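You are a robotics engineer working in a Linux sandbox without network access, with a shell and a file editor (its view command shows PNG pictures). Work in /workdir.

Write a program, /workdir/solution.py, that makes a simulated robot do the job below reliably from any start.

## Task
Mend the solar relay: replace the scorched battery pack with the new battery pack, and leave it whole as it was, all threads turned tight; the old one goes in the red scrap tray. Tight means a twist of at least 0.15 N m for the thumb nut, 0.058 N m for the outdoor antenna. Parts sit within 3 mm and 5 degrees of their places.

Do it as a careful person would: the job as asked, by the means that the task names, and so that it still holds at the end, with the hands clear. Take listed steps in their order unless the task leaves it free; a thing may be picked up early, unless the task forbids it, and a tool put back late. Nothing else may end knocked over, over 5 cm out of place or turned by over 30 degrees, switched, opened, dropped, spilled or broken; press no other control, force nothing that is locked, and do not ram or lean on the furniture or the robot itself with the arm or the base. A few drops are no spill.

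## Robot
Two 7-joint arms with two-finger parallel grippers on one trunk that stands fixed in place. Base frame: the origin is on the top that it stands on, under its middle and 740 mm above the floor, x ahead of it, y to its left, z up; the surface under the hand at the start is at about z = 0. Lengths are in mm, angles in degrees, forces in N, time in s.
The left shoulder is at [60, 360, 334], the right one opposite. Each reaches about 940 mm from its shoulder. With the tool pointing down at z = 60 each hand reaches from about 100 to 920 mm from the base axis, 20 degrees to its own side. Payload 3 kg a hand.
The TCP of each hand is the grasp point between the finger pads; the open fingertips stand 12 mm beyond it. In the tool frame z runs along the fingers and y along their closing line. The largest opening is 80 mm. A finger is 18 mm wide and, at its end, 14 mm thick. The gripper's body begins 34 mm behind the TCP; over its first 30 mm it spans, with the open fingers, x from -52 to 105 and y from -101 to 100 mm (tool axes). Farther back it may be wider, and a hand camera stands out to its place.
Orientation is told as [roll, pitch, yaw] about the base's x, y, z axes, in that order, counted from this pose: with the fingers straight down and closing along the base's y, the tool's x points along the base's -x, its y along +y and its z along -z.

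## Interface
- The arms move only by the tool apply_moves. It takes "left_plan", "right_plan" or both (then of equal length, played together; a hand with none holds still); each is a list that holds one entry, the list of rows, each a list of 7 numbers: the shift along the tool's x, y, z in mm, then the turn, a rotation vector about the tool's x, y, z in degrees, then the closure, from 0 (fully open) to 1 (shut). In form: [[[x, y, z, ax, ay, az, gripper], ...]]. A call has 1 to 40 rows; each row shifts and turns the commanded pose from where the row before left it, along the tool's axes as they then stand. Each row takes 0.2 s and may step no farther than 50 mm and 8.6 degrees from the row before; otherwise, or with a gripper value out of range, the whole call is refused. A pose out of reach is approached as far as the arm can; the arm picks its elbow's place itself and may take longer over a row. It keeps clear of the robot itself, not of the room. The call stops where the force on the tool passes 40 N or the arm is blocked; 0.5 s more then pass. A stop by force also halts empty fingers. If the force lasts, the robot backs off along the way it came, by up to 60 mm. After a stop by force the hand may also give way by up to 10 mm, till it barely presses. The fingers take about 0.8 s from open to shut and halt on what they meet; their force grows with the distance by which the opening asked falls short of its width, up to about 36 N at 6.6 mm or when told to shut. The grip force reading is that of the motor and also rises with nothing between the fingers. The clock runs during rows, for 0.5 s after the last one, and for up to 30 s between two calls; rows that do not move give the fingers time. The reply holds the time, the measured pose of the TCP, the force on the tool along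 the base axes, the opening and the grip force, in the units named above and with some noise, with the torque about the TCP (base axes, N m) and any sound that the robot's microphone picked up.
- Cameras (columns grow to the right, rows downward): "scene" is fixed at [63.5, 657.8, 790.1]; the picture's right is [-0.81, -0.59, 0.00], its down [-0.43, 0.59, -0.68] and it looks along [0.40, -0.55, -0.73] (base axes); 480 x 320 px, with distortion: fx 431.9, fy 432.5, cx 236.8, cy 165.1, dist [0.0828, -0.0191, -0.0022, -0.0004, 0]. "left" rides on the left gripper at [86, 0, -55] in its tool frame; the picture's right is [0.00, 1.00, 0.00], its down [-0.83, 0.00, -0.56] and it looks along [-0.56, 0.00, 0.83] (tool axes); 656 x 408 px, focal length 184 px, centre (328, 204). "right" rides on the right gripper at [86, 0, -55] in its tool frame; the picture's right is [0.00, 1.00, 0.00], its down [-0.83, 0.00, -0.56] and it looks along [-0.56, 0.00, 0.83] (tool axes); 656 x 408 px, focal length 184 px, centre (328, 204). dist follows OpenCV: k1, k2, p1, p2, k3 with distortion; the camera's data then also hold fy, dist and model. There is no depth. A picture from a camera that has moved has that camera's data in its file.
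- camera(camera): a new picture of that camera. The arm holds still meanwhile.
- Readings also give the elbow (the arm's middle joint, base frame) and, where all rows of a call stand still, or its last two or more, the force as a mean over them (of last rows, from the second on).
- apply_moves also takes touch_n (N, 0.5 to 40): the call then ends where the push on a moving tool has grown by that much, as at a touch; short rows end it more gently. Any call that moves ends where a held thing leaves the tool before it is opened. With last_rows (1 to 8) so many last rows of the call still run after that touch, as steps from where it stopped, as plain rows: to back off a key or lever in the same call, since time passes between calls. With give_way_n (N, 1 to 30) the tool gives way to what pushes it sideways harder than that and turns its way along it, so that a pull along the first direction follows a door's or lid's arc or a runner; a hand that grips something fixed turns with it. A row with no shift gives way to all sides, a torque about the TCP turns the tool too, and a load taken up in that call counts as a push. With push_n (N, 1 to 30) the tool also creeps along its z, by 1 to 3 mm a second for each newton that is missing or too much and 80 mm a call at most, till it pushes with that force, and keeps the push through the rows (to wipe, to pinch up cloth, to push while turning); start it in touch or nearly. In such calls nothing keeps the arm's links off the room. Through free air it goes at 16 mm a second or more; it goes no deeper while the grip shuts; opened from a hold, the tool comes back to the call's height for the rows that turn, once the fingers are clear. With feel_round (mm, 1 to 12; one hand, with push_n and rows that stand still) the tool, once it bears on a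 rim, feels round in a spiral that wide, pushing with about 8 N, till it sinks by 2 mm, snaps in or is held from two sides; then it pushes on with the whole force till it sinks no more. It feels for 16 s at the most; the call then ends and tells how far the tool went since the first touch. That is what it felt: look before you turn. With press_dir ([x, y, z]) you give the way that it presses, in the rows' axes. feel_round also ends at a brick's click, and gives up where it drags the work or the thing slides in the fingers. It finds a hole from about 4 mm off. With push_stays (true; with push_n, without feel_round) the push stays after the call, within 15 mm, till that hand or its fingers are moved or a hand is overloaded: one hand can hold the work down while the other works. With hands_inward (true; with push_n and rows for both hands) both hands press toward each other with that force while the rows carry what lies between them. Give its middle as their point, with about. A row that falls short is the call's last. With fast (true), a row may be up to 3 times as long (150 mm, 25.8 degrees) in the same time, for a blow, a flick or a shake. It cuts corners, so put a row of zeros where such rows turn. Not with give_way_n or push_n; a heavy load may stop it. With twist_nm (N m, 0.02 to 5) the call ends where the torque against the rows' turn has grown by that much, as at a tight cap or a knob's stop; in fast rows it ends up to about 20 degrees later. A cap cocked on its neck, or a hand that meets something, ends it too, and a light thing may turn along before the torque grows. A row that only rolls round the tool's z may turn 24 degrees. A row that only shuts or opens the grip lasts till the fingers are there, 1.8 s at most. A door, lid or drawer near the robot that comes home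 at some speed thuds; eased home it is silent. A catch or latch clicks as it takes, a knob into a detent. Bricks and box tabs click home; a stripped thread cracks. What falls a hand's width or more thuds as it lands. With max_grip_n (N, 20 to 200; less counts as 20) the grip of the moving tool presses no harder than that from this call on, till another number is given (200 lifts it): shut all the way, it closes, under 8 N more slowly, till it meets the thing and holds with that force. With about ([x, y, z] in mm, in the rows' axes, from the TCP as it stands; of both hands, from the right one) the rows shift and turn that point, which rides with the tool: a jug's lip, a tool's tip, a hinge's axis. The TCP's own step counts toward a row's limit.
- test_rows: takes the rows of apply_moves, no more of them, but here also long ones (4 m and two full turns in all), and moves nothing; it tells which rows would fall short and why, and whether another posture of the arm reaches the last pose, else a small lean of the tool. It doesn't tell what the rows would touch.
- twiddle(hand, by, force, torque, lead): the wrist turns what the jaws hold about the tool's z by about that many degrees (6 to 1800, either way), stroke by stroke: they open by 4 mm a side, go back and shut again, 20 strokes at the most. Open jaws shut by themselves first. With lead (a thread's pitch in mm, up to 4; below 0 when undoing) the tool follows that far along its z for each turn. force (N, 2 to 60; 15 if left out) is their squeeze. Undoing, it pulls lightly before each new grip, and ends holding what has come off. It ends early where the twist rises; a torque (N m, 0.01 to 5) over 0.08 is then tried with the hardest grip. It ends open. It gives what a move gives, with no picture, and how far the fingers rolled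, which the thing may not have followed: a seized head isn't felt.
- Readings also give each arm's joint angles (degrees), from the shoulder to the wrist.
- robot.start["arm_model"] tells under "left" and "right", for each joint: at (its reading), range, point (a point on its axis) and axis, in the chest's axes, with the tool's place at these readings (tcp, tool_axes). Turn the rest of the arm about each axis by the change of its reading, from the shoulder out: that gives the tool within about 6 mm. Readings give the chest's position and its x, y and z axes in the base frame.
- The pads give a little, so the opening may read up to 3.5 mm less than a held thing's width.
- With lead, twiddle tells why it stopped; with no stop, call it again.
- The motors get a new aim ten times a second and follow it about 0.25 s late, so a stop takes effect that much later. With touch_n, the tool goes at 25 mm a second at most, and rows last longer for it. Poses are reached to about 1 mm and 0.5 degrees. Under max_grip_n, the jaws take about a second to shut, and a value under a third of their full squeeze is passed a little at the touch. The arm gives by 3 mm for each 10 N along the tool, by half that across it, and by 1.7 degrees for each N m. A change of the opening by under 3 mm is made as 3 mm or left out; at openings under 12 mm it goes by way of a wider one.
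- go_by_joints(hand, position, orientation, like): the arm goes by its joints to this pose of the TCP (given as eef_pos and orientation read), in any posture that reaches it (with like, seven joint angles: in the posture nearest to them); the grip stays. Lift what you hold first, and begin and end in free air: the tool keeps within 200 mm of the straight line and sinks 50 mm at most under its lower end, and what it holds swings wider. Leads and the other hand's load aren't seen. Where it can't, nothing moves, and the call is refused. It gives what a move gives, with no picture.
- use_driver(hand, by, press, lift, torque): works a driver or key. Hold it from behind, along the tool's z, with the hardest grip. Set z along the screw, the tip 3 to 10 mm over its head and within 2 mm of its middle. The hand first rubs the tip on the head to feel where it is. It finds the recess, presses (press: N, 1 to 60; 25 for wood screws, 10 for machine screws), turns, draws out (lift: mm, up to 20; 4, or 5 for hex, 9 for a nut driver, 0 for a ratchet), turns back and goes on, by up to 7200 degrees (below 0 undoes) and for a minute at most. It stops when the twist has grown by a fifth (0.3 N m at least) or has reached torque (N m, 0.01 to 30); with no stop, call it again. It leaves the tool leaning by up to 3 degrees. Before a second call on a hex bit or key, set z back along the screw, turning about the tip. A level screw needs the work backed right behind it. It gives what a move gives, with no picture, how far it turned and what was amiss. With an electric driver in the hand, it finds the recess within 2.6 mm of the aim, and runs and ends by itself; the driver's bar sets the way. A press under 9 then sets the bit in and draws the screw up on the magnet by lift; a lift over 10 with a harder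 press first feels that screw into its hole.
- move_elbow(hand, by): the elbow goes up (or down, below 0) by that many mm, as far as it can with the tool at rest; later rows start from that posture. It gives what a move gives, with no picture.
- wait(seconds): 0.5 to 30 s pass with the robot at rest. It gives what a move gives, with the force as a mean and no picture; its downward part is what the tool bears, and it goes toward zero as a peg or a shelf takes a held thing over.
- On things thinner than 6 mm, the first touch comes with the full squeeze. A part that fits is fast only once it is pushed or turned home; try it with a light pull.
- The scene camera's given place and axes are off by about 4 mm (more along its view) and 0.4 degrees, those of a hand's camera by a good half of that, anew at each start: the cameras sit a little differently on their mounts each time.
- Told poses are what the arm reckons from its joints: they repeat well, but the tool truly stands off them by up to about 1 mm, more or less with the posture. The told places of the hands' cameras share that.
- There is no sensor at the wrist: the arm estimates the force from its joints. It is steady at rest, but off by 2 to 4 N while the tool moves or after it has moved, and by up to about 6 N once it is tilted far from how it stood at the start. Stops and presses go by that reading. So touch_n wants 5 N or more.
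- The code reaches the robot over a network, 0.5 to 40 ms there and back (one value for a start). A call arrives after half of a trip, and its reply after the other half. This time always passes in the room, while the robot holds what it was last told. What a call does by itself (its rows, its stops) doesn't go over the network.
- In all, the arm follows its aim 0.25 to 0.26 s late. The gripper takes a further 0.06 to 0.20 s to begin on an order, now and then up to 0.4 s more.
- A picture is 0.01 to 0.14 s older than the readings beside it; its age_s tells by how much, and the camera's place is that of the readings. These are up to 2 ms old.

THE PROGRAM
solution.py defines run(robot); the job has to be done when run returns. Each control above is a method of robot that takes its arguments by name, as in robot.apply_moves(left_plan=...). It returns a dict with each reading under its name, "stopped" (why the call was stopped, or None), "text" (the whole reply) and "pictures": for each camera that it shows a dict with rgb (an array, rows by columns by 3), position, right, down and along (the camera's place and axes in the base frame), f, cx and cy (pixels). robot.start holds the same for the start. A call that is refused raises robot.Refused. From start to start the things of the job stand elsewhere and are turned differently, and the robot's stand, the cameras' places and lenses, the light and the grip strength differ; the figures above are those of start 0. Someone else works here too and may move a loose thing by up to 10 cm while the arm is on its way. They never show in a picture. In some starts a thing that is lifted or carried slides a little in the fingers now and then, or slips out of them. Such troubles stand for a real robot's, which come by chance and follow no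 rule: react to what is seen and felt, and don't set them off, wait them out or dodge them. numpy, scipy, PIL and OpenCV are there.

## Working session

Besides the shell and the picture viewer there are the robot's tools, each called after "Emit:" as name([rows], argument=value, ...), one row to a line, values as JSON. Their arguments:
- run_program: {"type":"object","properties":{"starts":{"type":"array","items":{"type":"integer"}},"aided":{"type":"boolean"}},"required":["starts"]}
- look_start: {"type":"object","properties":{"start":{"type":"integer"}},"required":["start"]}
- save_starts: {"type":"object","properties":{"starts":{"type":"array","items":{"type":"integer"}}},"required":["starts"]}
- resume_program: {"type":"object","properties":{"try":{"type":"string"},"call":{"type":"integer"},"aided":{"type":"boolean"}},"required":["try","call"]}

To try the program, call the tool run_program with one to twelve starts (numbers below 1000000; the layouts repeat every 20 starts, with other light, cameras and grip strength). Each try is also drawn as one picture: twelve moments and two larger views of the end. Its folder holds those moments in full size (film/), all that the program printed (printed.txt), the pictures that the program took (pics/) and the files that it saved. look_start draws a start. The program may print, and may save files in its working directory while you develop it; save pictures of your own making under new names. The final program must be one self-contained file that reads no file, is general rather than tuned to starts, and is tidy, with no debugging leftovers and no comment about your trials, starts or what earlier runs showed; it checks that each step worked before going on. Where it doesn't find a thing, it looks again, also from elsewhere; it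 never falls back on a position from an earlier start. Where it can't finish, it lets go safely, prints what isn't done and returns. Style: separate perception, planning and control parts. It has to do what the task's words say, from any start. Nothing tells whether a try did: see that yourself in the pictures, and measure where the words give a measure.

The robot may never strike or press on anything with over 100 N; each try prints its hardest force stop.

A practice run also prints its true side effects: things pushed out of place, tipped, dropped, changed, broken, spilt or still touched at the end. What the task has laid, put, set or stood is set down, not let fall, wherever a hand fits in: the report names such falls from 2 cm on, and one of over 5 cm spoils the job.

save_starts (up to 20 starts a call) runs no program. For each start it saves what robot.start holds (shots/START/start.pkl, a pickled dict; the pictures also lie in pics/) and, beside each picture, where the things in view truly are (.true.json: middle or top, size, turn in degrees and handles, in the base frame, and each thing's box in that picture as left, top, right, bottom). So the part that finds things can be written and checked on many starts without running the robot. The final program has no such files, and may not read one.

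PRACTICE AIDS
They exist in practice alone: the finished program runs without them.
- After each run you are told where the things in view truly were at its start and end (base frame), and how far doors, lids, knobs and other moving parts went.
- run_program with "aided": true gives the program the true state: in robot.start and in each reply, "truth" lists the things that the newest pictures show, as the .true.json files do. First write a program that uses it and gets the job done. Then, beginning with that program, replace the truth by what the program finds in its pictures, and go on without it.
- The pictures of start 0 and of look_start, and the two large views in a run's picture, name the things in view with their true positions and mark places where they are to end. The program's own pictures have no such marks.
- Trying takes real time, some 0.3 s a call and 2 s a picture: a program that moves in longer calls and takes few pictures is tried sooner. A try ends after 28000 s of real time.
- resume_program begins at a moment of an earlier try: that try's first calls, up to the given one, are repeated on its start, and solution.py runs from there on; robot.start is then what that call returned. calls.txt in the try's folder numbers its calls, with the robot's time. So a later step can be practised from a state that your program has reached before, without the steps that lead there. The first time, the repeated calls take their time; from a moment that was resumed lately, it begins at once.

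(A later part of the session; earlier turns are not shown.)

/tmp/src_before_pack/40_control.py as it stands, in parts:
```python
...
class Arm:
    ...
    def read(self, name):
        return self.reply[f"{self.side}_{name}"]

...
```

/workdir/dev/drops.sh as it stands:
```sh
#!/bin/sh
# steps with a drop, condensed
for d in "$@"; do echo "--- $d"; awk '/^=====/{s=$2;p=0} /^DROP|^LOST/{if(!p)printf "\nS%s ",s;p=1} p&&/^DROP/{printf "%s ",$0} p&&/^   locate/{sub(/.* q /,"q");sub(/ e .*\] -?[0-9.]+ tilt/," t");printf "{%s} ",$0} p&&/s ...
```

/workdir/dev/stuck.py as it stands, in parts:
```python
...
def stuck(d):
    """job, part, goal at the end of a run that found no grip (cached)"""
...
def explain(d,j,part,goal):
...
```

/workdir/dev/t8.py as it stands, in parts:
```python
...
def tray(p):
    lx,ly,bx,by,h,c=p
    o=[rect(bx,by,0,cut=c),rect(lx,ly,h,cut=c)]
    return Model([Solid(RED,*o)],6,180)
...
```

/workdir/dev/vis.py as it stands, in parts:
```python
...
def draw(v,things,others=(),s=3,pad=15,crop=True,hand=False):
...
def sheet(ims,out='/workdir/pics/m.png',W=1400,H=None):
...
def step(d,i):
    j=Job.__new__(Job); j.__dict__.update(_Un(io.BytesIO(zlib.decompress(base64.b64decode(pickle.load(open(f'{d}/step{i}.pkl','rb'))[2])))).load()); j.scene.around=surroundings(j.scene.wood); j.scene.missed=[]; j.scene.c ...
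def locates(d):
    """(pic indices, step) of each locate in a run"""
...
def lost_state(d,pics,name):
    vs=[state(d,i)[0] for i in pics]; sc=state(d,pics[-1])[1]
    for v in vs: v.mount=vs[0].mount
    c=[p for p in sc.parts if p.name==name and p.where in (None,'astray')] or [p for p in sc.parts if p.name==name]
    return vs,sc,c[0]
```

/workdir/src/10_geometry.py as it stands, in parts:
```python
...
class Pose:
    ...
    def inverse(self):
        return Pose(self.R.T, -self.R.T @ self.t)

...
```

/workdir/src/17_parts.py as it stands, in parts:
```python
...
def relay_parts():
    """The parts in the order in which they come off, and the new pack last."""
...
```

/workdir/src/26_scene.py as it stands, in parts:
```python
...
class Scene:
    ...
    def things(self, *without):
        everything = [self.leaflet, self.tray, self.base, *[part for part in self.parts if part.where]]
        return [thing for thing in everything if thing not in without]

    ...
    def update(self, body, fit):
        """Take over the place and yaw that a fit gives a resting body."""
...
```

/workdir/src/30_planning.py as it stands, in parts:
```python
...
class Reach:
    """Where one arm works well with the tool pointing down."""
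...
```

Emit:
run_program(starts=[441,442,443,444,446,450,452,453,457,458], aided=true)

```text
start 441: the program ran to its end; ended at 782 s after 470 calls; force stops 0; side effects: none; picture: runs/066_start441/film.png
truly, at the start (base frame, mm): relay base middle [227.0, 111.0, 38.0], turned -117.0 degrees; solar cover middle [227.0, 111.0, 47.0], turned -117.0 degrees; new battery pack middle [385.0, 22.0, 10.0], turned -90.0 degrees; thumb nut middle [247.0, 150.0, 75.0], turned -117.0 degrees; thumb nut middle [207.0, 71.0, 75.0], turned -117.0 degrees; outdoor antenna middle [282.0, 161.0, 115.0], turned -117.0 degrees; red scrap tray top [351.0, -181.0, 4.0], turned -125.0 degrees; leaflet middle [623.0, 146.0, 133.0], turned -81.0 degrees; red scrap tray middle [351.0, -181.0, 12.0], turned -125.0 degrees
truly, at the end (base frame, mm): relay base middle [228.0, 111.0, 38.0], turned -113.0 degrees; battery clamp middle [229.0, 111.0, 38.0], turned -113.0 degrees; short sleeve middle [245.0, 151.0, 41.0], turned -130.0 degrees; short sleeve middle [389.0, -111.0, 7.0], turned 172.0 degrees; radio board middle [220.0, -77.0, 6.0], turned 160.0 degrees; solar cover middle [364.0, 292.0, 37.0], turned -60.0 degrees; new battery pack middle [228.0, 111.0, 20.0], turned -113.0 degrees; thumb nut middle [364.0, 116.0, 8.0], turned 176.0 degrees; thumb nut middle [300.0, -13.0, 8.0], turned 148.0 degrees; outdoor antenna middle [492.0, -93.0, 48.0], turned 30.0 degrees; scorched battery pack middle [351.0, -180.0, 14.0], turned -124.0 degrees; red scrap tray top [351.0, -181.0, 4.0], turned -125.0 degrees; brown postal box lid flap middle [303.0, -870.0, 2.0], turned to 0.0 degrees (shut 90.0, open 0.0)
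truly, parts that move: brown postal box lid flap turns from 90 (shut) to 0 (open) degrees: 0 at the start, 0 to 0 on the way, 0 at the end
Not done: there is no way to grip the sleeve; the antenna is not known to be fitted; the thumb nut is not known to be fitted; the thumb nut is not known to be fitted; the cover is not known to be fitted; the board is not known to be fitted; the sleeve is not known to be fitted

start 442: the program ran to its end; ended at 1081 s after 701 calls; force stops 0; side effects: none; picture: runs/066_start442/film.png
truly, at the start (base frame, mm): relay base middle [278.0, 56.0, 38.0], turned -132.0 degrees; solar cover middle [278.0, 56.0, 47.0], turned -132.0 degrees; new battery pack middle [282.0, 228.0, 10.0], turned 177.0 degrees; thumb nut middle [308.0, 89.0, 75.0], turned -132.0 degrees; thumb nut middle [249.0, 24.0, 75.0], turned -132.0 degrees; outdoor antenna middle [345.0, 91.0, 115.0], turned -132.0 degrees; red scrap tray top [293.0, -167.0, 4.0], turned 145.0 degrees; leaflet middle [567.0, -147.0, 133.0], turned -77.0 degrees
truly, at the end (base frame, mm): relay base middle [277.0, 56.0, 38.0], turned -130.0 degrees; short sleeve middle [249.0, 23.0, 41.0], turned -117.0 degrees; radio board middle [277.0, 56.0, 54.0], turned -130.0 degrees; solar cover middle [278.0, 56.0, 47.0], turned -130.0 degrees; new battery pack middle [277.0, 56.0, 20.0], turned -130.0 degrees; thumb nut middle [314.0, 338.0, 8.0], turned 15.0 degrees; thumb nut middle [348.0, -59.0, 8.0], turned 148.0 degrees; outdoor antenna middle [396.0, 308.0, 48.0], turned 52.0 degrees; scorched battery pack middle [297.0, -168.0, 14.0], turned -37.0 degrees; red scrap tray top [293.0, -167.0, 4.0], turned 145.0 degrees
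Not done: enough; the antenna is not known to be fitted; the thumb nut is not known to be fitted; the thumb nut is not known to be fitted

start 443: the program ran to its end; ended at 862 s after 554 calls; force stops 0; side effects: none; picture: runs/066_start443/film.png
truly, at the start (base frame, mm): relay base middle [186.0, 128.0, 38.0], turned -72.0 degrees; solar cover middle [186.0, 128.0, 47.0], turned -72.0 degrees; new battery pack middle [329.0, 118.0, 10.0], turned -13.0 degrees; thumb nut middle [173.0, 170.0, 75.0], turned -72.0 degrees; thumb nut middle [199.0, 86.0, 75.0], turned -72.0 degrees; outdoor antenna middle [189.0, 202.0, 115.0], turned -72.0 degrees; red scrap tray top [320.0, -94.0, 4.0], turned -58.0 degrees; leaflet middle [576.0, 55.0, 133.0], turned -91.0 degrees; red scrap tray middle [320.0, -94.0, 12.0], turned -58.0 degrees
truly, at the end (base frame, mm): relay base middle [183.0, 127.0, 38.0], turned -72.0 degrees; solar cover middle [184.0, 127.0, 47.0], turned -72.0 degrees; new battery pack middle [183.0, 127.0, 20.0], turned -72.0 degrees; thumb nut middle [332.0, 36.0, 8.0], turned 179.0 degrees; thumb nut middle [295.0, 183.0, 8.0], turned -107.0 degrees; outdoor antenna middle [411.0, -250.0, 48.0], turned 90.0 degrees; scorched battery pack middle [320.0, -94.0, 14.0], turned -58.0 degrees; red scrap tray top [320.0, -94.0, 4.0], turned -58.0 degrees
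Not done: enough; the antenna is not known to be fitted; the thumb nut is not known to be fitted; the thumb nut is not known to be fitted

start 444: the program ran to its end; ended at 1000 s after 624 calls; force stops 0; side effects: none; picture: runs/066_start444/film.png
truly, at the start (base frame, mm): relay base middle [176.0, 68.0, 38.0], turned -122.0 degrees; solar cover middle [176.0, 68.0, 47.0], turned -122.0 degrees; new battery pack middle [321.0, 172.0, 10.0], turned -113.0 degrees; thumb nut middle [200.0, 105.0, 75.0], turned -122.0 degrees; thumb nut middle [153.0, 31.0, 75.0], turned -122.0 degrees; outdoor antenna middle [235.0, 114.0, 115.0], turned -122.0 degrees; red scrap tray top [511.0, -96.0, 4.0], turned -84.0 degrees; leaflet middle [620.0, 232.0, 133.0], turned -90.0 degrees; red scrap tray middle [511.0, -96.0, 12.0], turned -84.0 degrees
truly, at the end (base frame, mm): relay base middle [176.0, 65.0, 38.0], turned -118.0 degrees; solar cover middle [175.0, 65.0, 47.0], turned -118.0 degrees; new battery pack middle [176.0, 65.0, 20.0], turned -118.0 degrees; outdoor antenna middle [396.0, 309.0, 48.0], turned 52.0 degrees; red scrap tray top [511.0, -96.0, 4.0], turned -84.0 degrees; brown postal box lid flap middle [303.0, -870.0, 2.0], turned to 0.0 degrees (shut 90.0, open 0.0)
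truly, parts that move: brown postal box lid flap turns from 90 (shut) to 0 (open) degrees: 0 at the start, 0 to 0 on the way, 0 at the end
Not done: enough; the antenna is not known to be fitted; the thumb nut is not known to be fitted; the thumb nut is not known to be fitted

start 446: the program ran to its end; ended at 837 s after 553 calls; force stops 0; side effects: none; picture: runs/066_start446/film.png
truly, at the start (base frame, mm): relay base middle [336.0, 65.0, 38.0], turned -119.0 degrees; solar cover middle [336.0, 65.0, 47.0], turned -119.0 degrees; new battery pack middle [445.0, 211.0, 10.0], turned -9.0 degrees; thumb nut middle [357.0, 103.0, 75.0], turned -119.0 degrees; thumb nut middle [314.0, 26.0, 75.0], turned -119.0 degrees; outdoor antenna middle [392.0, 113.0, 115.0], turned -119.0 degrees; red scrap tray top [367.0, -178.0, 4.0], turned -38.0 degrees; leaflet middle [598.0, -187.0, 133.0], turned -86.0 degrees; red scrap tray middle [367.0, -178.0, 12.0], turned -38.0 degrees
truly, at the end (base frame, mm): relay base middle [335.0, 64.0, 38.0], turned -118.0 degrees; solar cover middle [335.0, 65.0, 47.0], turned -118.0 degrees; new battery pack middle [335.0, 64.0, 20.0], turned -118.0 degrees; thumb nut middle [332.0, 245.0, 8.0], turned -78.0 degrees; thumb nut middle [252.0, -76.0, 8.0], turned 103.0 degrees; outdoor antenna middle [300.0, 339.0, 48.0], turned 85.0 degrees; scorched battery pack middle [367.0, -178.0, 14.0], turned -39.0 degrees; red scrap tray top [367.0, -178.0, 4.0], turned -38.0 degrees
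Not done: enough; the antenna is not known to be fitted; the thumb nut is not known to be fitted; the thumb nut is not known to be fitted

start 450: the program ran to its end; ended at 1055 s after 696 calls; force stops 0; side effects: none; picture: runs/066_start450/film.png
truly, at the start (base frame, mm): relay base middle [390.0, -63.0, 38.0], turned -175.0 degrees; solar cover middle [390.0, -63.0, 47.0], turned -175.0 degrees; new battery pack middle [344.0, 131.0, 10.0], turned -9.0 degrees; thumb nut middle [434.0, -59.0, 75.0], turned -175.0 degrees; thumb nut middle [346.0, -66.0, 75.0], turned -175.0 degrees; outdoor antenna middle [462.0, -83.0, 115.0], turned -175.0 degrees; red scrap tray top [408.0, -223.0, 4.0], turned -117.0 degrees; leaflet middle [649.0, 16.0, 133.0], turned -82.0 degrees; red scrap tray middle [408.0, -223.0, 12.0], turned -117.0 degrees
truly, at the end (base frame, mm): relay base middle [391.0, -62.0, 38.0], turned -174.0 degrees; battery clamp middle [420.0, 13.0, 9.0], turned -148.0 degrees; short sleeve middle [236.0, -12.0, 7.0], turned -109.0 degrees; short sleeve middle [421.0, 138.0, 7.0], turned 102.0 degrees; radio board middle [221.0, 68.0, 6.0], turned -180.0 degrees; solar cover middle [188.0, -156.0, 37.0], turned 120.0 degrees; new battery pack middle [391.0, -62.0, 20.0], turned -174.0 degrees; thumb nut middle [332.0, 52.0, 8.0], turned 87.0 degrees; thumb nut middle [428.0, 68.0, 8.0], turned 74.0 degrees; outdoor antenna middle [428.0, 259.0, 48.0], turned 42.0 degrees; scorched battery pack middle [407.0, -224.0, 14.0], turned -117.0 degrees; red scrap tray top [408.0, -223.0, 4.0], turned -117.0 degrees
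Not done: there is no way to grip the clamp; the antenna is not known to be fitted; the thumb nut is not known to be fitted; the thumb nut is not known to be fitted; the cover is not known to be fitted; the board is not known to be fitted; the sleeve is not known to be fitted; the sleeve is not known to be fitted; the clamp is not known to be fitted

start 452: the program ran to its end; ended at 845 s after 555 calls; force stops 0; side effects: none; picture: runs/066_start452/film.png
truly, at the start (base frame, mm): relay base middle [280.0, 54.0, 38.0], turned -122.0 degrees; solar cover middle [280.0, 54.0, 47.0], turned -122.0 degrees; new battery pack middle [361.0, 225.0, 10.0], turned 145.0 degrees; thumb nut middle [304.0, 91.0, 75.0], turned -122.0 degrees; thumb nut middle [257.0, 17.0, 75.0], turned -122.0 degrees; outdoor antenna middle [339.0, 99.0, 115.0], turned -122.0 degrees; red scrap tray top [445.0, -263.0, 4.0], turned -105.0 degrees; leaflet middle [549.0, 72.0, 133.0], turned -95.0 degrees; red scrap tray middle [445.0, -263.0, 12.0], turned -105.0 degrees
truly, at the end (base frame, mm): relay base middle [279.0, 52.0, 38.0], turned -121.0 degrees; solar cover middle [279.0, 51.0, 47.0], turned -121.0 degrees; new battery pack middle [279.0, 52.0, 20.0], turned -121.0 degrees; thumb nut middle [252.0, 229.0, 8.0], turned -77.0 degrees; outdoor antenna middle [172.0, 164.0, 48.0], turned 77.0 degrees; scorched battery pack middle [447.0, -258.0, 23.0], turned -108.0 degrees
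Not done: enough; the antenna is not known to be fitted; the thumb nut is not known to be fitted; the thumb nut is not known to be fitted

start 453: the program ran to its end; ended at 825 s after 556 calls; force stops 0; side effects: none; picture: runs/066_start453/film.png
truly, at the start (base frame, mm): relay base middle [279.0, 93.0, 38.0], turned -136.0 degrees; solar cover middle [279.0, 93.0, 47.0], turned -136.0 degrees; new battery pack middle [290.0, 276.0, 10.0], turned 172.0 degrees; thumb nut middle [310.0, 123.0, 75.0], turned -136.0 degrees; thumb nut middle [247.0, 62.0, 75.0], turned -136.0 degrees; outdoor antenna middle [347.0, 123.0, 115.0], turned -136.0 degrees; red scrap tray top [341.0, -278.0, 4.0], turned -93.0 degrees; leaflet middle [569.0, -28.0, 133.0], turned -102.0 degrees
truly, at the end (base frame, mm): relay base middle [277.0, 91.0, 38.0], turned -134.0 degrees; solar cover middle [277.0, 91.0, 47.0], turned -134.0 degrees; thumb nut middle [284.0, -76.0, 8.0], turned 87.0 degrees; thumb nut middle [348.0, -11.0, 8.0], turned 132.0 degrees; outdoor antenna middle [445.0, 277.0, 48.0], turned 47.0 degrees; scorched battery pack middle [341.0, -255.0, 14.0], turned -93.0 degrees; red scrap tray top [341.0, -278.0, 4.0], turned -93.0 degrees
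Not done: enough; the antenna is not known to be fitted; the thumb nut is not known to be fitted; the thumb nut is not known to be fitted

start 457: the program ran to its end; ended at 1004 s after 628 calls; force stops 0; side effects: none; picture: runs/066_start457/film.png
truly, at the start (base frame, mm): relay base middle [230.0, 84.0, 38.0], turned -177.0 degrees; solar cover middle [230.0, 84.0, 47.0], turned -177.0 degrees; new battery pack middle [349.0, 268.0, 10.0], turned 113.0 degrees; thumb nut middle [274.0, 87.0, 75.0], turned -177.0 degrees; thumb nut middle [186.0, 82.0, 75.0], turned -177.0 degrees; outdoor antenna middle [301.0, 62.0, 115.0], turned -177.0 degrees; red scrap tray top [313.0, -301.0, 4.0], turned -90.0 degrees; leaflet middle [612.0, 149.0, 133.0], turned -92.0 degrees
truly, at the end (base frame, mm): relay base middle [230.0, 84.0, 38.0], turned -175.0 degrees; short sleeve middle [274.0, 88.0, 41.0], turned -77.0 degrees; short sleeve middle [186.0, 80.0, 41.0], turned -156.0 degrees; radio board middle [231.0, 84.0, 54.0], turned -175.0 degrees; solar cover middle [230.0, 83.0, 47.0], turned -175.0 degrees; new battery pack middle [230.0, 84.0, 20.0], turned -175.0 degrees; thumb nut middle [209.0, 242.0, 8.0], turned -119.0 degrees; thumb nut middle [237.0, -44.0, 8.0], turned 58.0 degrees; outdoor antenna middle [493.0, -268.0, 48.0], turned -38.0 degrees; scorched battery pack middle [315.0, -303.0, 14.0], turned -30.0 degrees; red scrap tray top [313.0, -301.0, 4.0], turned -90.0 degrees
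Not done: enough; the antenna is not known to be fitted; the thumb nut is not known to be fitted; the thumb nut is not known to be fitted

start 458: the program ran to its end; ended at 888 s after 582 calls; force stops 0; side effects: none; picture: runs/066_start458/film.png
truly, at the start (base frame, mm): relay base middle [256.0, 120.0, 38.0], turned -137.0 degrees; solar cover middle [256.0, 120.0, 47.0], turned -137.0 degrees; new battery pack middle [419.0, 260.0, 10.0], turned -118.0 degrees; thumb nut middle [288.0, 150.0, 75.0], turned -137.0 degrees; thumb nut middle [224.0, 90.0, 75.0], turned -137.0 degrees; outdoor antenna middle [325.0, 149.0, 115.0], turned -137.0 degrees; red scrap tray top [291.0, -341.0, 4.0], turned -60.0 degrees; leaflet middle [553.0, -23.0, 133.0], turned -102.0 degrees
truly, at the end (base frame, mm): relay base middle [255.0, 119.0, 38.0], turned -134.0 degrees; solar cover middle [255.0, 119.0, 47.0], turned -134.0 degrees; new battery pack middle [255.0, 119.0, 20.0], turned -134.0 degrees; thumb nut middle [396.0, -12.0, 8.0], turned -57.0 degrees; outdoor antenna middle [311.0, 418.0, 7.0], turned -161.0 degrees; scorched battery pack middle [303.0, -361.0, 14.0], turned -31.0 degrees; red scrap tray top [291.0, -341.0, 4.0], turned -60.0 degrees
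Not done: enough; the antenna is not known to be fitted; the thumb nut is not known to be fitted; the thumb nut is not known to be fitted
```

```bash
cd /workdir; W=330 dev/drops.sh runs/066_* | sed 's/ ERR [^}]*}/}/g' | cut -c1-260
```

```text
--- runs/066_start441
S4 DROP cover from [227.2, 112.1, 159.0] LOST {q0.9 t 0} studs {q0.87 t 0} studs pick(c0) put(table t0) LOST {q0.82 t 31} astray {q0.75 t 31} astray pick(c0) put(table t0) table 
S9 DROP old pack from [227.0, 112.0, 121.4] LOST {q0.76 t 0} studs {q0.78 t 0} studs pick(c0) put(tray t0) tray 
S10 DROP new pack from [255.8, 101.8, 121.4] LOST {q0.72 t 180} astray {q0.62 t 180} astray pick(c290.0) put(table t96) astray pick(c233.0) put(table t12) RETRY pick(c0) put(relay t0) 
!! S13 TROUBLE there is no way to grip the sleeve
--- runs/066_start442
S3 DROP thumb nut from [245.1, 133.9, 103.5] LOST {q0.75 t 180.0} astray {q0.7 t 180.0} astray pick(c263.0) put(table t180) astray pick(c319.0) put(table t102) {q0.62 t 90.0} astray {q0.76 t 89.8} astr
S4 DROP cover from [277.7, 56.3, 125.6] LOST {q0.9 t 0} studs {q0.83 t 0} studs pick(c0) put(table t0) table 
S8 DROP clamp from [278.1, 56.8, 93.7] LOST {q0.82 t 0} studs {q0.77 t 0} studs pick(c0) put(table t0) table 
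S9 DROP old pack from [277.9, 56.9, 100.3] LOST {q0.8 t 0} studs {q0.78 t 0} studs pick(c0) put(tray t14) tray 
S10 DROP new pack from [277.4, 56.1, 111.4] LOST {q0.6 t 8} astray {q0.6 t 8} astray pick(c0) put(table t0) table pick(c0) put(relay t0) LOST {q0.78 t 27} astray {q0.79 t 27} astray pick(c84.8) put(table t0) table pick(c0) RETRY pick(c301.0) put(table t0) tabl
S15 DROP cover from [371.4, 133.8, 169.0] LOST {q0.81 t 7} astray {q0.8 t 7} astray pick(c0) put(table t0) table pick(c0) put(relay t0) 
!! S15 TROUBLE enough
--- runs/066_start443
S4 DROP cover from [198.4, 151.7, 169.0] LOST {q0.6 t 7} astray {q0.57 t 7} astray pick(c0) put(table t0) table 
S9 DROP old pack from [207.3, 105.8, 121.4] LOST {q0.71 t 0} studs {q0.7 t 0} studs pick(c0) put(tray t0) tray 
S10 DROP new pack from [183.7, 127.5, 121.4] LOST {q0.85 t 12} astray {q0.79 t 12} astray pick(c0) put(table t0) table pick(c0) put(relay t0) 
S15 DROP cover from [280.3, 255.5, 139.0] LOST {q0.84 t 10} astray {q0.79 t 10} astray {q0.21 t 90.0} astray {q0.18 t 91.4} pick(c0) put(table t0) table pick(c0) put(relay t0) 
!! S15 TROUBLE enough
--- runs/066_start444
S3 DROP thumb nut from [248.3, -22.6, 69.0] LOST {q0.76 t 0.0} table {q0.85 t 1.2} table pick(c0) put(table t0) table 
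S4 DROP cover from [177.1, 66.4, 125.6] LOST {q0.9 t 0} studs {q0.88 t 0} studs pick(c0) put(table t0) table 
S9 DROP old pack from [177.0, 66.5, 89.1] LOST {q0.78 t 0} studs {q0.71 t 0} studs pick(c0) put(tray t0) tray 
S10 DROP new pack from [176.8, 66.4, 121.4] LOST {q0.66 t 174} astray {q0.74 t 174} astray pick(c313.0) put(table t102) astray pick(c339.0) put(table t12) table pick(c0) RETRY pick(c100) RETRY pick(c233.0) put(table t0) table pick(c0) put(relay t0) 
S12 DROP sleeve from [209.3, 78.7, 112.5] LOST {q0.85 t 0.0} astray {q0.84 t 1.0} astray pick(c263.0) put(table t0) table pick(c0) put(relay t0) 
S15 DROP cover from [281.2, -33.8, 139.0] LOST {q0.93 t 0} table {q0.9 t 0} table {q0.13 t 112.0} {q0.11 t 90.0} pick(c0) put(relay t0) 
!! S15 TROUBLE enough
--- runs/066_start446
S4 DROP cover from [334.2, 64.8, 147.9] LOST {q0.91 t 0} studs {q0.88 t 0} studs pick(c0) put(table t0) table 
S9 DROP old pack from [334.8, 64.7, 111.4] LOST {q0.68 t 12} astray {q0.63 t 12} astray pick(c0) put(tray t0) tray 
S10 DROP new pack from [496.8, 125.0, 194.7] LOST {q0.78 t 1} table {q0.82 t 1} table pick(c0) put(relay t0) LOST {q0.68 t 178} astray {q0.63 t 178} astray pick(c263.0) put(table t96) astray pick(c251.0) put(table t6) LOST {q0.79 t 0} table {q0.78 t 0} table p
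S15 DROP cover from [334.7, 64.5, 159.0] LOST {q0.92 t 0} studs {q0.92 t 0} studs pick(c0) put(relay t0) 
!! S15 TROUBLE enough
--- runs/066_start450
S4 DROP cover from [391.5, -62.5, 159.0] LOST {q0.93 t 0} studs {q0.89 t 0} studs pick(c0) put(table t0) table 
S8 DROP clamp from [391.4, -62.3, 105.3] LOST {q0.81 t 0} studs {q0.87 t 0} studs pick(c0) put(table t0) table 
S9 DROP old pack from [391.4, -62.3, 78.0] LOST {q0.81 t 0} studs {q0.75 t 0} studs pick(c0) put(tray t0) tray 
S10 DROP new pack from [358.8, 97.5, 51.4] LOST {q0.82 t 0} table {q0.77 t 0} table pick(c100) put(table t0) table pick(c0) put(relay t0) LOST {q0.76 t 0} table {q0.78 t 0} table pick(c0) put(relay t0) 
S11 DROP clamp from [404.7, -34.2, 115.3] LOST {q0.53 t 105} astray {q0.55 t 105} astray pick(c251.0) blocked {q0.67 t 105} astray {q0.55 t 105} astray RETRY pick(c263.0) blocked {q0.69 t 105} astray {q0.59 t 105} astray RETRY pick(c307.0) blocked {q0.68 t 105
!! S11 TROUBLE there is no way to grip the clamp
--- runs/066_start452
S4 DROP cover from [279.2, 52.5, 169.0] LOST {q0.89 t 0} studs {q0.87 t 0} studs pick(c0) put(table t0) table 
S9 DROP old pack from [305.0, 30.9, 121.4] LOST {q0.69 t 90} astray {q0.53 t 90} astray pick(c233.0) put(tray t90) tray 
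S10 DROP new pack from [334.9, 166.4, 78.0] LOST {q0.81 t 0} table {q0.7 t 0} table pick(c251.0) RETRY pick(c0) put(relay t0) 
S13 DROP sleeve from [257.4, 13.0, 112.5] LOST {q0.67 t 90.0} astray {q0.68 t 90.0} astray pick(c263.0) put(table t90) astray pick(c263.0) put(table t18) table pick(c0) put(relay t0) 
S15 DROP cover from [423.3, -380.4, 134.3] LOST {q0.82 t 8} astray {q0.79 t 8} astray pick(c0) put(table t0) table pick(c0) put(relay t0) 
!! S15 TROUBLE enough
--- runs/066_start453
S4 DROP cover from [277.4, 90.2, 159.0] LOST {q0.89 t 0} studs {q0.85 t 0} studs pick(c0) put(table t0) table 
S5 DROP board from [277.9, 90.7, 103.3] LOST {q0.88 t 0} studs {q0.87 t 0} studs pick(c0) put(table t0) table 
S9 DROP old pack from [278.0, 90.8, 100.3] LOST {q0.79 t 0} studs {q0.76 t 0} studs pick(c0) put(tray t14) tray 
S10 DROP new pack from [277.2, 89.5, 121.4] LOST {q0.87 t 6} astray {q0.59 t 6} astray pick(c0) put(table t0) table pick(c0) put(relay t0) 
S13 DROP sleeve from [326.9, 62.4, 79.0] LOST {q0.83 t 0.0} table {q0.79 t 0.3} table pick(c0) put(relay t0) 
S15 DROP cover from [463.9, -360.7, 282.5] LOST {q0.93 t 0} table {q0.8 t 0} table pick(c0) put(relay t0) 
!! S15 TROUBLE enough
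--- runs/066_start457
S4 DROP cover from [251.1, 72.6, 169.0] LOST {q0.88 t 9} astray {q0.55 t 9} astray pick(c0) put(table t0) table 
S8 DROP clamp from [229.8, 84.0, 115.3] LOST {q0.78 t 0} studs {q0.82 t 0} studs pick(c0) put(table t0) table 
S9 DROP old pack from [251.1, 60.3, 123.1] LOST {q0.62 t 7} astray {q0.57 t 7} astray pick(c329.0) put(table t0) table pick(c0) put(tray t24) tray 
S10 DROP new pack from [260.5, 136.2, 92.7] LOST {q0.8 t 180} astray {q0.66 t 180} astray pick(c279.0) put(table t96) BLOCKED put(table t96) LOST {q0.68 t 180} astray {q0.71 t 180} astray pick(c263.0) put(table t96) astray pick(c233.0) put(table t12) RETRY pic
S15 DROP cover from [374.2, -35.5, 169.0] LOST {q0.93 t 0} table {q0.81 t 0} table pick(c0) put(relay t0) 
!! S15 TROUBLE enough
--- runs/066_start458
S3 DROP thumb nut from [339.8, 88.7, 103.5] LOST {q0.74 t 1.5} table {q0.69 t 0.9} table pick(c251.0) RETRY pick(c251.0) RETRY pick(c251.0) RETRY pick(c251.0) RETRY pick(c251.0) put(table t0) table 
S4 DROP cover from [255.2, 119.6, 125.6] LOST {q0.92 t 0} studs {q0.88 t 0} studs pick(c0) put(table t0) table 
S9 DROP old pack from [255.6, 119.2, 121.6] LOST {q0.74 t 0} studs {q0.7 t 0} studs pick(c0) put(tray t24) tray 
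S10 DROP new pack from [297.3, 162.6, 121.4] LOST {q0.73 t 0} table {q0.7 t 0} table {q0.74 t 93.0} astray {q0.7 t 92.2} astray pick(c0) put(relay t0) 
S15 DROP cover from [262.9, -19.6, 124.5] LOST {q0.89 t 0} table {q0.9 t 0} table pick(c0) put(relay t0) 
!! S15 TROUBLE enough
```

```bash
cd /workdir; grep -v gap runs/066_start441/log.txt | awk '/^===== 13/{f=1} f' | cut -c1-170 | head -24; grep -v gap runs/066_start441/log.txt | awk '/^===== 6/{f=1} /^===== 8/{exit} f' | grep "plan\|settled"; echo; grep -v gap runs/066_start458/log.txt | awk '/^===== 3/{f=1} /^===== 4/{exit} f' | awk '/^DROP/{f=1} f' | grep -v "test\|pic" | cut -c1-170 | sed -n '10,34p'; cat dev/stuck.py
```

```text
===== 13 sleeve relay call 468 t 743
TROUBLE there is no way to grip the sleeve
#469 test 
#470 ap r 782.1 280.6 -669.3 380.3 | -0.2 -0.2 -50.0 F 0.7 0.6 -1.0 T 0.11 w 23.5 J -42 22
  plan pick relay True [209.5, 71.6, 48.5, 82.0, -0.0, 0.0] 0 15.1
  plan put table [316.0, 52.0, 14.5, 135.0, -0.0, 0.0] 0.0
  settled table [314.1, 49.8, 0.0] 0.0
  plan pick relay True [244.2, 152.5, 48.5, 82.0, -0.0, 0.0] 0 15.1
  plan put table [444.0, 100.0, 14.5, 0.0, -0.0, 0.0] 0.0
  settled table [444.0, 100.8, 0.0] 0.0

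  cands 0.74@[330, 100, 8]t1 0.71@[330, 100, 8]t0 0.52@[330, 100, 8]t180 0.51@[331, 99, 11]t40
   locate thumb nut q 0.74 e 0.84 n 150 moved [-31.3, 44.0, -54.3] -9.2 tilt 1.5 ERR [-0.8, -0.4, 0.5] - tilt 0
  settled table [330.2, 99.6, 0.0] 0.0
#173 ap r 291.3 331.9 100.3 107.3 | 0.0 -0.1 -135.5 F 1.0 -3.3 1.8 T 0.08 w 31.8 J 30 -150
#176 ap r 295.5 332.2 99.9 106.9 | 0.0 0.1 104.4 F 0.9 -2.6 1.8 T 0.06 w 31.8 J 14 -38
#179 ap r 299.7 331.6 99.9 107.6 | 0.1 0.0 -15.7 F 1.8 -2.7 2.2 T 0.1 w 31.8 J -4 73
  cands 0.69@[330, 99, 8]t1 0.68@[330, 99, 8]t1 0.67@[330, 100, 8]t0 0.59@[330, 99, 8]t4
   locate thumb nut q 0.69 e 0.84 n 117 moved [0.1, -0.2, 0.3] -2.1 tilt 0.9 ERR [-0.7, -0.5, 0.3] - tilt 0
  settled table [330.3, 99.5, 0.0] 0.0
#182 ap r 312.6 341.1 86.9 61.6 | 0.0 -18.2 132.0 F 2.6 -3.1 0.7 T 0.08 w 35.1 J 34 -89
   follow thumb nut q 0.7 e 0.85 n 100 moved [-0.4, 0.5, 0.0] -0.1 tilt 0.0 ERR [-1.0, -0.0, 0.0] - tilt 0
#184 ap r 313.6 341.2 86.8 61.6 | 0.0 -18.2 131.9 F 2.6 -3.1 0.7 T 0.09 w 35.1 J 34 -89
#185 ap r 315.9 331.7 97.7 18.2 | 0.0 -18.2 131.9 F -0.1 -1.4 2.9 T 0.08 w 35.1 J 30 -87 touch=7
   follow thumb nut q 0.1 e 0.26 n 100 moved [0.7, -0.7, -0.0] -0.0 tilt 0.0 ERR [-0.3, -0.7, 0.0] - tilt 0
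#187 ap r 317.3 341.4 87.7 61.2 | 0.0 -18.2 131.9 F 0.8 -2.3 1.0 T -0.08 w 35.1 J 34 -88
RETRY the thumb nut was not gripped
#189 ap r 324.2 341.2 87.2 61.2 | 0.0 -18.2 131.9 F 1.6 -1.7 0.1 T 0.06 w 35.1 J 33 -89
   follow thumb nut q 0.69 e 0.85 n 100 moved [0.3, -0.2, 0.0] 0.6 tilt 0.0 ERR [-0.8, -0.2, 0.0] - tilt 0
#191 ap r 325.1 341.2 87.2 61.2 | 0.0 -18.2 131.9 F 1.7 -1.7 0.0 T 0.07 w 35.1 J 33 -89
#192 ap r 327.5 333.0 97.8 18.8 | 0.0 -18.2 131.9 F 1.6 -2.1 0.2 T 0.02 w 35.1 J 29 -87 touch=7
   follow thumb nut q 0.11 e 0.28 n 100 moved [0.7, -0.2, -0.0] 0.7 tilt 0.0 ERR [-0.1, -0.4, 0.0] - tilt 0
#194 ap r 328.8 341.3 87.4 61.2 | 0.0 -18.2 131.9 F 0.1 -1.6 2.2 T -0.02 w 35.1 J 34 -88
RETRY the thumb nut was not gripped
#196 ap r 335.4 340.8 87.2 61.6 | 0.0 -18.2 131.9 F 1.5 -2.2 1.6 T 0.06 w 35.1 J 33 -89
   follow thumb nut q 0.68 e 0.82 n 100 moved [-0.4, 0.2, 0.0] 0.7 tilt 0.0 ERR [-1.1, 0.0, 0.0] - tilt 0
exec(open('/workdir/dev/vis.py').read())
import re
def log(*a): pass
def report(*a): pass
def stuck(d):
    """job, part, goal at the end of a run that found no grip (cached)"""
    steps=sorted(int(os.path.basename(f)[4:-4]) for f in glob.glob(d+'/step*.pkl')); s=steps[-1]; j=step(d,s); sc=j.scene
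    for a in j.arms: a.reach=Reach(a.side)
    for p,q in zip(sc.parts,relay_parts()): p.__dict__.update({k:v for k,v in q.__dict__.items() if k not in('pose','where')})
    name=re.findall(r'TROUBLE there is no way to grip the (.*)',open(d+'/log.txt').read())[0]
    pics=locates(d)[-1][0]; vs,sc2,part2=lost_state(d,pics,name); k=[0,1,2,3,4,5,6,7,8,9,7,6,5,4,3,2,1,0][s-1]; k=k if sc2.parts[k].name==name else sc2.parts.index(part2)
    sc.base.pose,sc.tray.pose=sc2.base.pose,sc2.tray.pose
    for p,q in zip(sc.parts,sc2.parts): p.pose,p.where=q.pose,q.where
    part=sc.parts[k]
    if os.path.exists(d+'/stuck.pkl'): R,t,part.where=pickle.load(open(d+'/stuck.pkl','rb')); part.pose=Pose(R,t)
    else: sc.locate(part,vs,part.centre,40); pickle.dump((part.pose.R,part.pose.t,part.where),open(d+'/stuck.pkl','wb'))
    return j,part,'table' if s<9 else 'tray' if s==9 else 'relay'
def why(d):
    j,part,goal=stuck(d); return explain(d,j,part,goal)
def explain(d,j,part,goal):
    pl=j.planner(part,goal); sc=j.scene; t0=time.time(); c=pl.pick(j.arm.stance)
    s=f'{d} {part.name} {part.where} c {part.centre.round()} inbase {(sc.base.pose.inverse()@part.centre).round()} t {time.time()-t0:.0f} '
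    if c: return s+f'OK {c[1].round()} cost {c[2].cost} land {pl.landing(c[2])[1]:.0f}'
    t0=time.time(); sh=pl.shove(j.arm.stance); s+=f'SHOVE {sh and np.round(sh[1:]).tolist()} t {time.time()-t0:.0f} '
    cloud,h=pl.shapes(); near=[t for t in sc.things(part,sc.leaflet) if np.linalg.norm(t.centre-part.centre)<170]; flat=list(pl.approaches(part.pose,part.upright_grips(False)+part.leaning_grips))
    free=[x for x in flat if misses(x[0],x[1].opening,cloud) and pl.is_safe(x[1])]
    al=[(r,r.stance_for(t),g) for t,g in free for r in (pl.main,pl.helper) if r.allows(r.stance_for(t))]
    sl=sorted(slack(h,s_,hand_points(g.opening)) for r,s_,g in al)
    return s+f'flat {len(flat)} free {len(free)} allowed {len(al)} slack {np.round(sl[-1:])} dead {len(pl.dead_ends)} near '+','.join(f'{t.name}{np.linalg.norm(t.centre-part.centre):.0f}' for t in near if t.name!='relay' and getattr(t,"where","")!='relay')
if __name__=='__main__':
    from multiprocessing import Pool
    with Pool(2) as p:
        for r in p.imap(why,sys.argv[1:]): print(r)
```

```bash
cd /workdir; cat > /tmp/t4.py <<'E'
exec(open('/workdir/dev/stuck.py').read().split("if __name__")[0])
d='/workdir/runs/066_start441'; j=step(d,13); sc=j.scene
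for a in j.arms: a.reach=Reach(a.side)
for p,q in zip(sc.parts,relay_parts()): p.__dict__.update({k:v for k,v in q.__dict__.items() if k not in('pose','where')})
for p in sc.parts: print(p.name,p.where,p.pose.t,round(p.pose.tilt))
print(sc.tray.pose.t,sc.tray.pose.yaw)
print(explain(d,j,sc.parts[5],'relay'))
E
python3 /tmp/t4.py; grep -v gap runs/066_start441/log.txt | awk '/^===== 9/{f=1} f' | grep -n "sleeve\|=====\|RETRY\|plan" | cut -c1-160 | head -50
```

```text
antenna table [491.9 -92.8   0. ] 0
thumb nut table [300.5 -11.6   0. ] 0
thumb nut table [364.7 116.9   0. ] 0
cover table [365.6 294.6   0. ] 0
board table [220.  -75.4   0. ] 0
sleeve table [295.1 163.9   0. ] 0
sleeve relay [245.  151.9  34. ] 0
clamp relay [227.6 111.5  30. ] 0
old pack tray [ 350.8 -179.     4. ] 0
new pack relay [227.6 111.5  10. ] 0
[ 350.7 -179.8    0. ] 55.54683940996345
/workdir/runs/066_start441 sleeve table c [295. 164.   7.] inbase [-75.  41.   7.] t 8 SHOVE None t 0 flat 15456 free 0 allowed 0 slack [] dead 0 near thumb nut84,cover152
1:===== 9 old pack tray call 307 t 493
2:  plan pick relay True [227.1, 111.8, 33.4, 66.9, -0.0, 0.0] 0 37.4
13:  plan put tray [352.1, -178.9, 27.4, 55.2, -0.0, 0.0] 0.0
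33:   follow sleeve q 0.75 e 0.89 n 150 moved [0.7, 0.8, 0.0] -2.4 tilt 0.0 ERR [-0.2, 1.6, 0.0] - tilt 0
34:   follow sleeve q 0.87 e 0.96 n 150 moved [1.1, -0.3, 0.0] 0.6 tilt 0.0 ERR [1.2, 0.6, 0.0] - tilt 0
52:  plan pick studs True [226.9, 112.1, 34.3, 67.0, -0.1, -0.2] 0 37.4
63:  plan put tray [352.1, -178.9, 27.4, 55.2, -0.0, 0.0] 0.0
78:===== 10 new pack relay call 353 t 569
79:  plan pick table True [385.6, 22.9, 23.4, 89.6, -0.0, 0.0] 0 37.4
89:  plan put relay [227.5, 112.7, 33.4, 66.7, -0.0, 0.0] 0.0
111:  weak sleeve 0.01
112:   follow sleeve q 0.35 e 0.49 n 150 moved [-19.7, 113.3, 0.0] -44.8 tilt 0.0 ERR [-148.9, 63.9, 0.0] - tilt 0
113:   follow sleeve q 0.75 e 0.89 n 150 moved [0.0, -0.4, 0.0] -3.1 tilt 0.0 ERR [1.2, 0.2, 0.0] - tilt 0
129:  plan pick astray True [328.8, 66.1, 19.5, 166.8, -0.0, -30.0] 290.0 67.6
139:  plan put table [499.6, -247.2, 18.6, 150.0, -0.0, 54.0] 96.0
153:  plan pick astray True [509.1, -251.3, 23.7, 149.7, -0.0, -30.0] 233.0 67.6
162:  plan put table [472.5, -250.0, 17.4, 150.0, -0.0, 48.0] 12.0
175:RETRY the new pack has been moved
176:  plan pick table True [478.5, -253.5, 23.4, 59.7, -0.0, 0.0] 0 37.4
187:  plan put relay [227.4, 112.2, 33.4, 66.8, -0.0, 0.0] 0.0
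206:===== 11 clamp relay call 432 t 697
207:  plan pick table True [428.9, -44.2, 17.3, -0.1, -0.0, 0.0] 0 13.0
217:  plan put relay [227.3, 111.5, 47.3, 66.8, -0.0, 0.0] 0.0
232:===== 12 sleeve relay call 447 t 716
233:  plan pick table True [445.2, 100.2, 14.5, 75.0, -0.0, 0.0] 0 15.1
237:  weak sleeve 0.0
238:   follow sleeve q 0.73 e 0.86 n 100 moved [21.3, 57.6, 0.0] -2.1 tilt 0.0 ERR [-0.5, -0.2, 0.0] - tilt 0
239:RETRY the sleeve has been moved
240:  plan pick table True [466.5, 157.8, 14.5, -15.0, -0.0, 0.0] 0 15.1
244:  weak sleeve 0.0
245:   follow sleeve q 0.96 e 0.97 n 100 moved [13.8, 36.0, 0.0] -0.9 tilt 0.0 ERR [0.3, 0.8, 0.0] - tilt 0
246:RETRY the sleeve has been moved
247:  plan pick table True [480.3, 193.8, 14.5, 0.0, -0.0, 0.0] 0 15.1
251:   follow sleeve q 0.8 e 0.84 n 100 moved [-0.3, -0.2, 0.0] 0.1 tilt 0.0 ERR [-0.1, 0.5, 0.0] - tilt 0
255:   follow sleeve q 0.8 e 0.83 n 100 moved [0.5, -0.0, 0.0] 0.1 tilt 0.0 ERR [0.4, 0.5, 0.0] - tilt 0
257:  plan put relay [244.9, 151.7, 48.5, 51.7, -0.0, 0.0] 0.0
261:  weak held sleeve 0.47 0.55
262:   held sleeve q 0.47 e 0.55 n 100 moved [-0.1, 0.1, -0.3] -0.0 tilt 0.1 ERR [0.0, 0.5, -0.2] - tilt 0
272:   seated sleeve q 0.79 e 0.86 n 100 moved [-0.1, -1.0, 1.0] 0.7 tilt 0.7 ERR [-0.1, -0.0, 1.0] - tilt 0
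273:===== 13 sleeve relay call 468 t 743
274:TROUBLE there is no way to grip the sleeve
```

```bash
cd /workdir; grep -v gap runs/066_start450/log.txt | awk '/^===== 11/{f=1} f' | grep "plan\|blocked\|locate\|follow clamp\|touch=7\|touch=6" | cut -c1-175 | head -44; cat > /tmp/t5.py <<'E'
exec(open('/workdir/dev/vis.py').read())
d='/workdir/runs/066_start450'
pics,st,name=locates(d)[-1]; vs,sc,p=lost_state(d,pics,name)
print([t for t in vs[-1].truth if 'clamp' in t['name']], p.pose.R, p.pose.t, sc.base.pose.inverse()@p.centre)
sheet([draw(v,[p],sc.things(p),s=4,pad=25) for v in vs],H=420)
E
python3 /tmp/t5.py
```

```text
  plan pick table True [444.4, 132.2, 17.3, -40.0, -0.0, 0.0] 0 13.0
   follow clamp q 0.66 e 0.67 n 100 moved [0.2, -0.3, 0.0] 0.1 tilt 0.0 ERR [0.5, -0.0, -0.5] 0.1 tilt 0
#450 ap l 690.2 444.8 131.8 16.8 | -0.1 -0.1 -40.0 F 2.0 -0.5 2.7 T 0.11 w 28.5 J 4 -2 touch=7
   follow clamp q 0.73 e 0.79 n 100 moved [-0.0, 0.2, 0.0] -0.0 tilt 0.0 ERR [0.5, 0.1, -0.5] 0.1 tilt 0
  plan put relay [391.2, -61.9, 47.3, 6.0, -0.0, 0.0] 0.0
   locate clamp q 0.53 e 0.64 n 150 moved [14.0, 89.9, -77.4] 2.1 tilt 105.0 ERR [0.3, -0.1, -0.2] 0.1 tilt 105
   locate clamp q 0.55 e 0.67 n 150 moved [-0.1, -0.2, 0.1] 0.0 tilt 105.5 ERR [0.2, -0.3, -0.2] 0.1 tilt 105
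  plan pick astray True [409.7, 19.1, 16.0, -60.9, 0.0, -9.0] 251.0 38.8
   follow clamp q 0.74 e 0.78 n 100 moved [-0.0, 0.2, 0.0] 0.1 tilt 105.0 ERR [0.2, -0.1, -0.2] 0.2 tilt 105
#479 ap l 728.1 409.1 21.4 33.6 | 0.0 -9.1 -60.9 F 2.4 1.6 4.1 T 0.07 w 50.1 J 4 -29 touch=7 stopped in row 8 (left hand): TOUCH
   pick blocked [-0.6, 2.1, 17.6]
   locate clamp q 0.67 e 0.79 n 150 moved [0.1, -0.2, -0.0] -0.9 tilt 105.0 ERR [0.3, -0.3, -0.2] 0.1 tilt 105
   locate clamp q 0.55 e 0.66 n 150 moved [0.1, 0.1, 0.2] 0.0 tilt 105.5 ERR [0.4, -0.1, -0.1] 0.2 tilt 105
  plan pick astray True [408.6, 21.4, 17.4, -60.8, 0.0, -21.0] 263.0 38.8
   follow clamp q 0.68 e 0.73 n 100 moved [-0.8, 0.1, 0.0] 1.6 tilt 105.0 ERR [-0.3, 0.0, -0.2] 1.8 tilt 105
#503 ap l 762.4 404.9 26.4 33.7 | -0.3 -21.0 -59.1 F 0.4 0.6 2.7 T -0.01 w 50.2 J 43 -78 touch=7 stopped in row 7 (left hand): TOUCH
   pick blocked [-3.1, 4.9, 16.3]
   locate clamp q 0.69 e 0.81 n 150 moved [0.7, -0.4, 0.3] 0.0 tilt 105.6 ERR [0.3, -0.5, -0.1] 0.1 tilt 105
   locate clamp q 0.59 e 0.72 n 150 moved [-0.0, 0.1, 0.3] 0.1 tilt 105.6 ERR [0.3, -0.4, -0.0] 0.1 tilt 105
  plan pick astray True [407.2, 23.5, 16.4, -60.9, 0.0, 3.0] 307.0 38.8
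   follow clamp q 0.84 e 0.86 n 100 moved [-0.1, 0.4, 0.0] 0.1 tilt 105.0 ERR [0.2, 0.0, -0.2] 0.1 tilt 105
#529 ap l 799.4 407.7 23.0 32.6 | 0.0 2.9 -60.8 F 2.4 0.6 2.0 T 0.05 w 50.1 J -14 -27 touch=7 stopped in row 8 (left hand): TOUCH
   pick blocked [0.6, -0.9, 16.2]
   locate clamp q 0.68 e 0.8 n 150 moved [0.1, -0.6, -0.0] -1.0 tilt 105.0 ERR [0.3, -0.6, -0.2] 0.0 tilt 105
   locate clamp q 0.58 e 0.71 n 150 moved [0.1, 0.3, 0.0] -1.0 tilt 105.0 ERR [0.4, -0.2, -0.2] 0.0 tilt 105
  plan pick astray False [409.4, 19.9, 15.8, 119.0, -0.0, 15.0] 251.0 38.8
   follow clamp q 0.43 e 0.52 n 100 moved [-0.3, 0.0, 0.0] 0.1 tilt 105.0 ERR [0.0, -0.2, -0.2] 0.1 tilt 105
#570 ap r 860.4 407.0 24.6 33.6 | -0.2 15.3 119.0 F 0.6 -2.1 1.2 T 0.19 w 49.9 J 2 -44 touch=7 stopped in row 7 (right hand): TOUCH
   pick blocked [-2.1, 4.7, 17.8]
   locate clamp q 0.73 e 0.9 n 150 moved [-0.2, -0.3, 1.4] -0.1 tilt 105.6 ERR [-0.2, -0.5, 1.0] 0.2 tilt 105
   locate clamp q 0.65 e 0.8 n 150 moved [0.2, -0.1, 0.0] -0.9 tilt 105.0 ERR [-0.0, -0.6, -0.2] 0.1 tilt 105
  plan pick astray False [407.8, 21.8, 16.9, 119.1, -0.0, 27.0] 263.0 38.8
   follow clamp q 0.65 e 0.76 n 100 moved [-0.4, 0.4, 0.0] -0.2 tilt 105.0 ERR [-0.5, -0.2, -0.2] -0.1 tilt 105
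#594 ap r 894.2 404.0 29.2 31.8 | -0.1 27.2 118.7 F 0.0 -1.1 2.7 T 0.23 w 49.9 J 22 -26 touch=7 stopped in row 7 (right hand): TOUCH
   pick blocked [-3.3, 7.1, 14.9]
   locate clamp q 0.72 e 0.89 n 150 moved [0.3, -0.5, 0.7] 0.0 tilt 105.0 ERR [-0.2, -0.7, 0.4] 0.1 tilt 105
   locate clamp q 0.59 e 0.73 n 150 moved [0.1, 0.0, 0.6] -0.0 tilt 104.5 ERR [-0.1, -0.7, 0.4] 0.1 tilt 105
  plan pick astray False [408.2, 20.9, 18.0, 119.1, -0.0, 39.0] 291.0 38.8
   follow clamp q 0.67 e 0.79 n 100 moved [-0.2, 0.4, 0.0] -0.1 tilt 105.0 ERR [-0.3, -0.3, -0.2] -0.0 tilt 105
#620 ap r 931.1 403.4 30.6 31.3 | -0.1 39.1 118.7 F -1.5 -1.4 2.8 T 0.17 w 49.9 J 1 -29 touch=7 stopped in row 8 (right hand): TOUCH
   pick blocked [-4.6, 9.3, 13.3]
   locate clamp q 0.7 e 0.86 n 150 moved [-0.0, -0.8, 0.7] 0.0 tilt 105.2 ERR [-0.3, -0.1, 0.4] 0.0 tilt 105
   locate clamp q 0.62 e 0.76 n 150 moved [0.2, 0.1, 0.0] -2.0 tilt 105.0 ERR [-0.1, 0.0, -0.2] 0.0 tilt 105
  plan pick astray False [407.1, 22.4, 16.9, 119.0, -0.0, 51.0] 291.0 38.8
[{'name': 'battery clamp', 'centre': [420.0, 13.0, 9.0], 'size': [108.0, 20.0, 15.0], 'yaw': -148.0, 'tilt': 105, 'foot_top_z': [-3.0, 20.0]}] [[-0.8 -0.1  0.5]
 [-0.5  0.2 -0.8]
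 [ 0.  -1.  -0.3]] [416.9  18.9  10.7] [-37.  -71.2   8.8]
```

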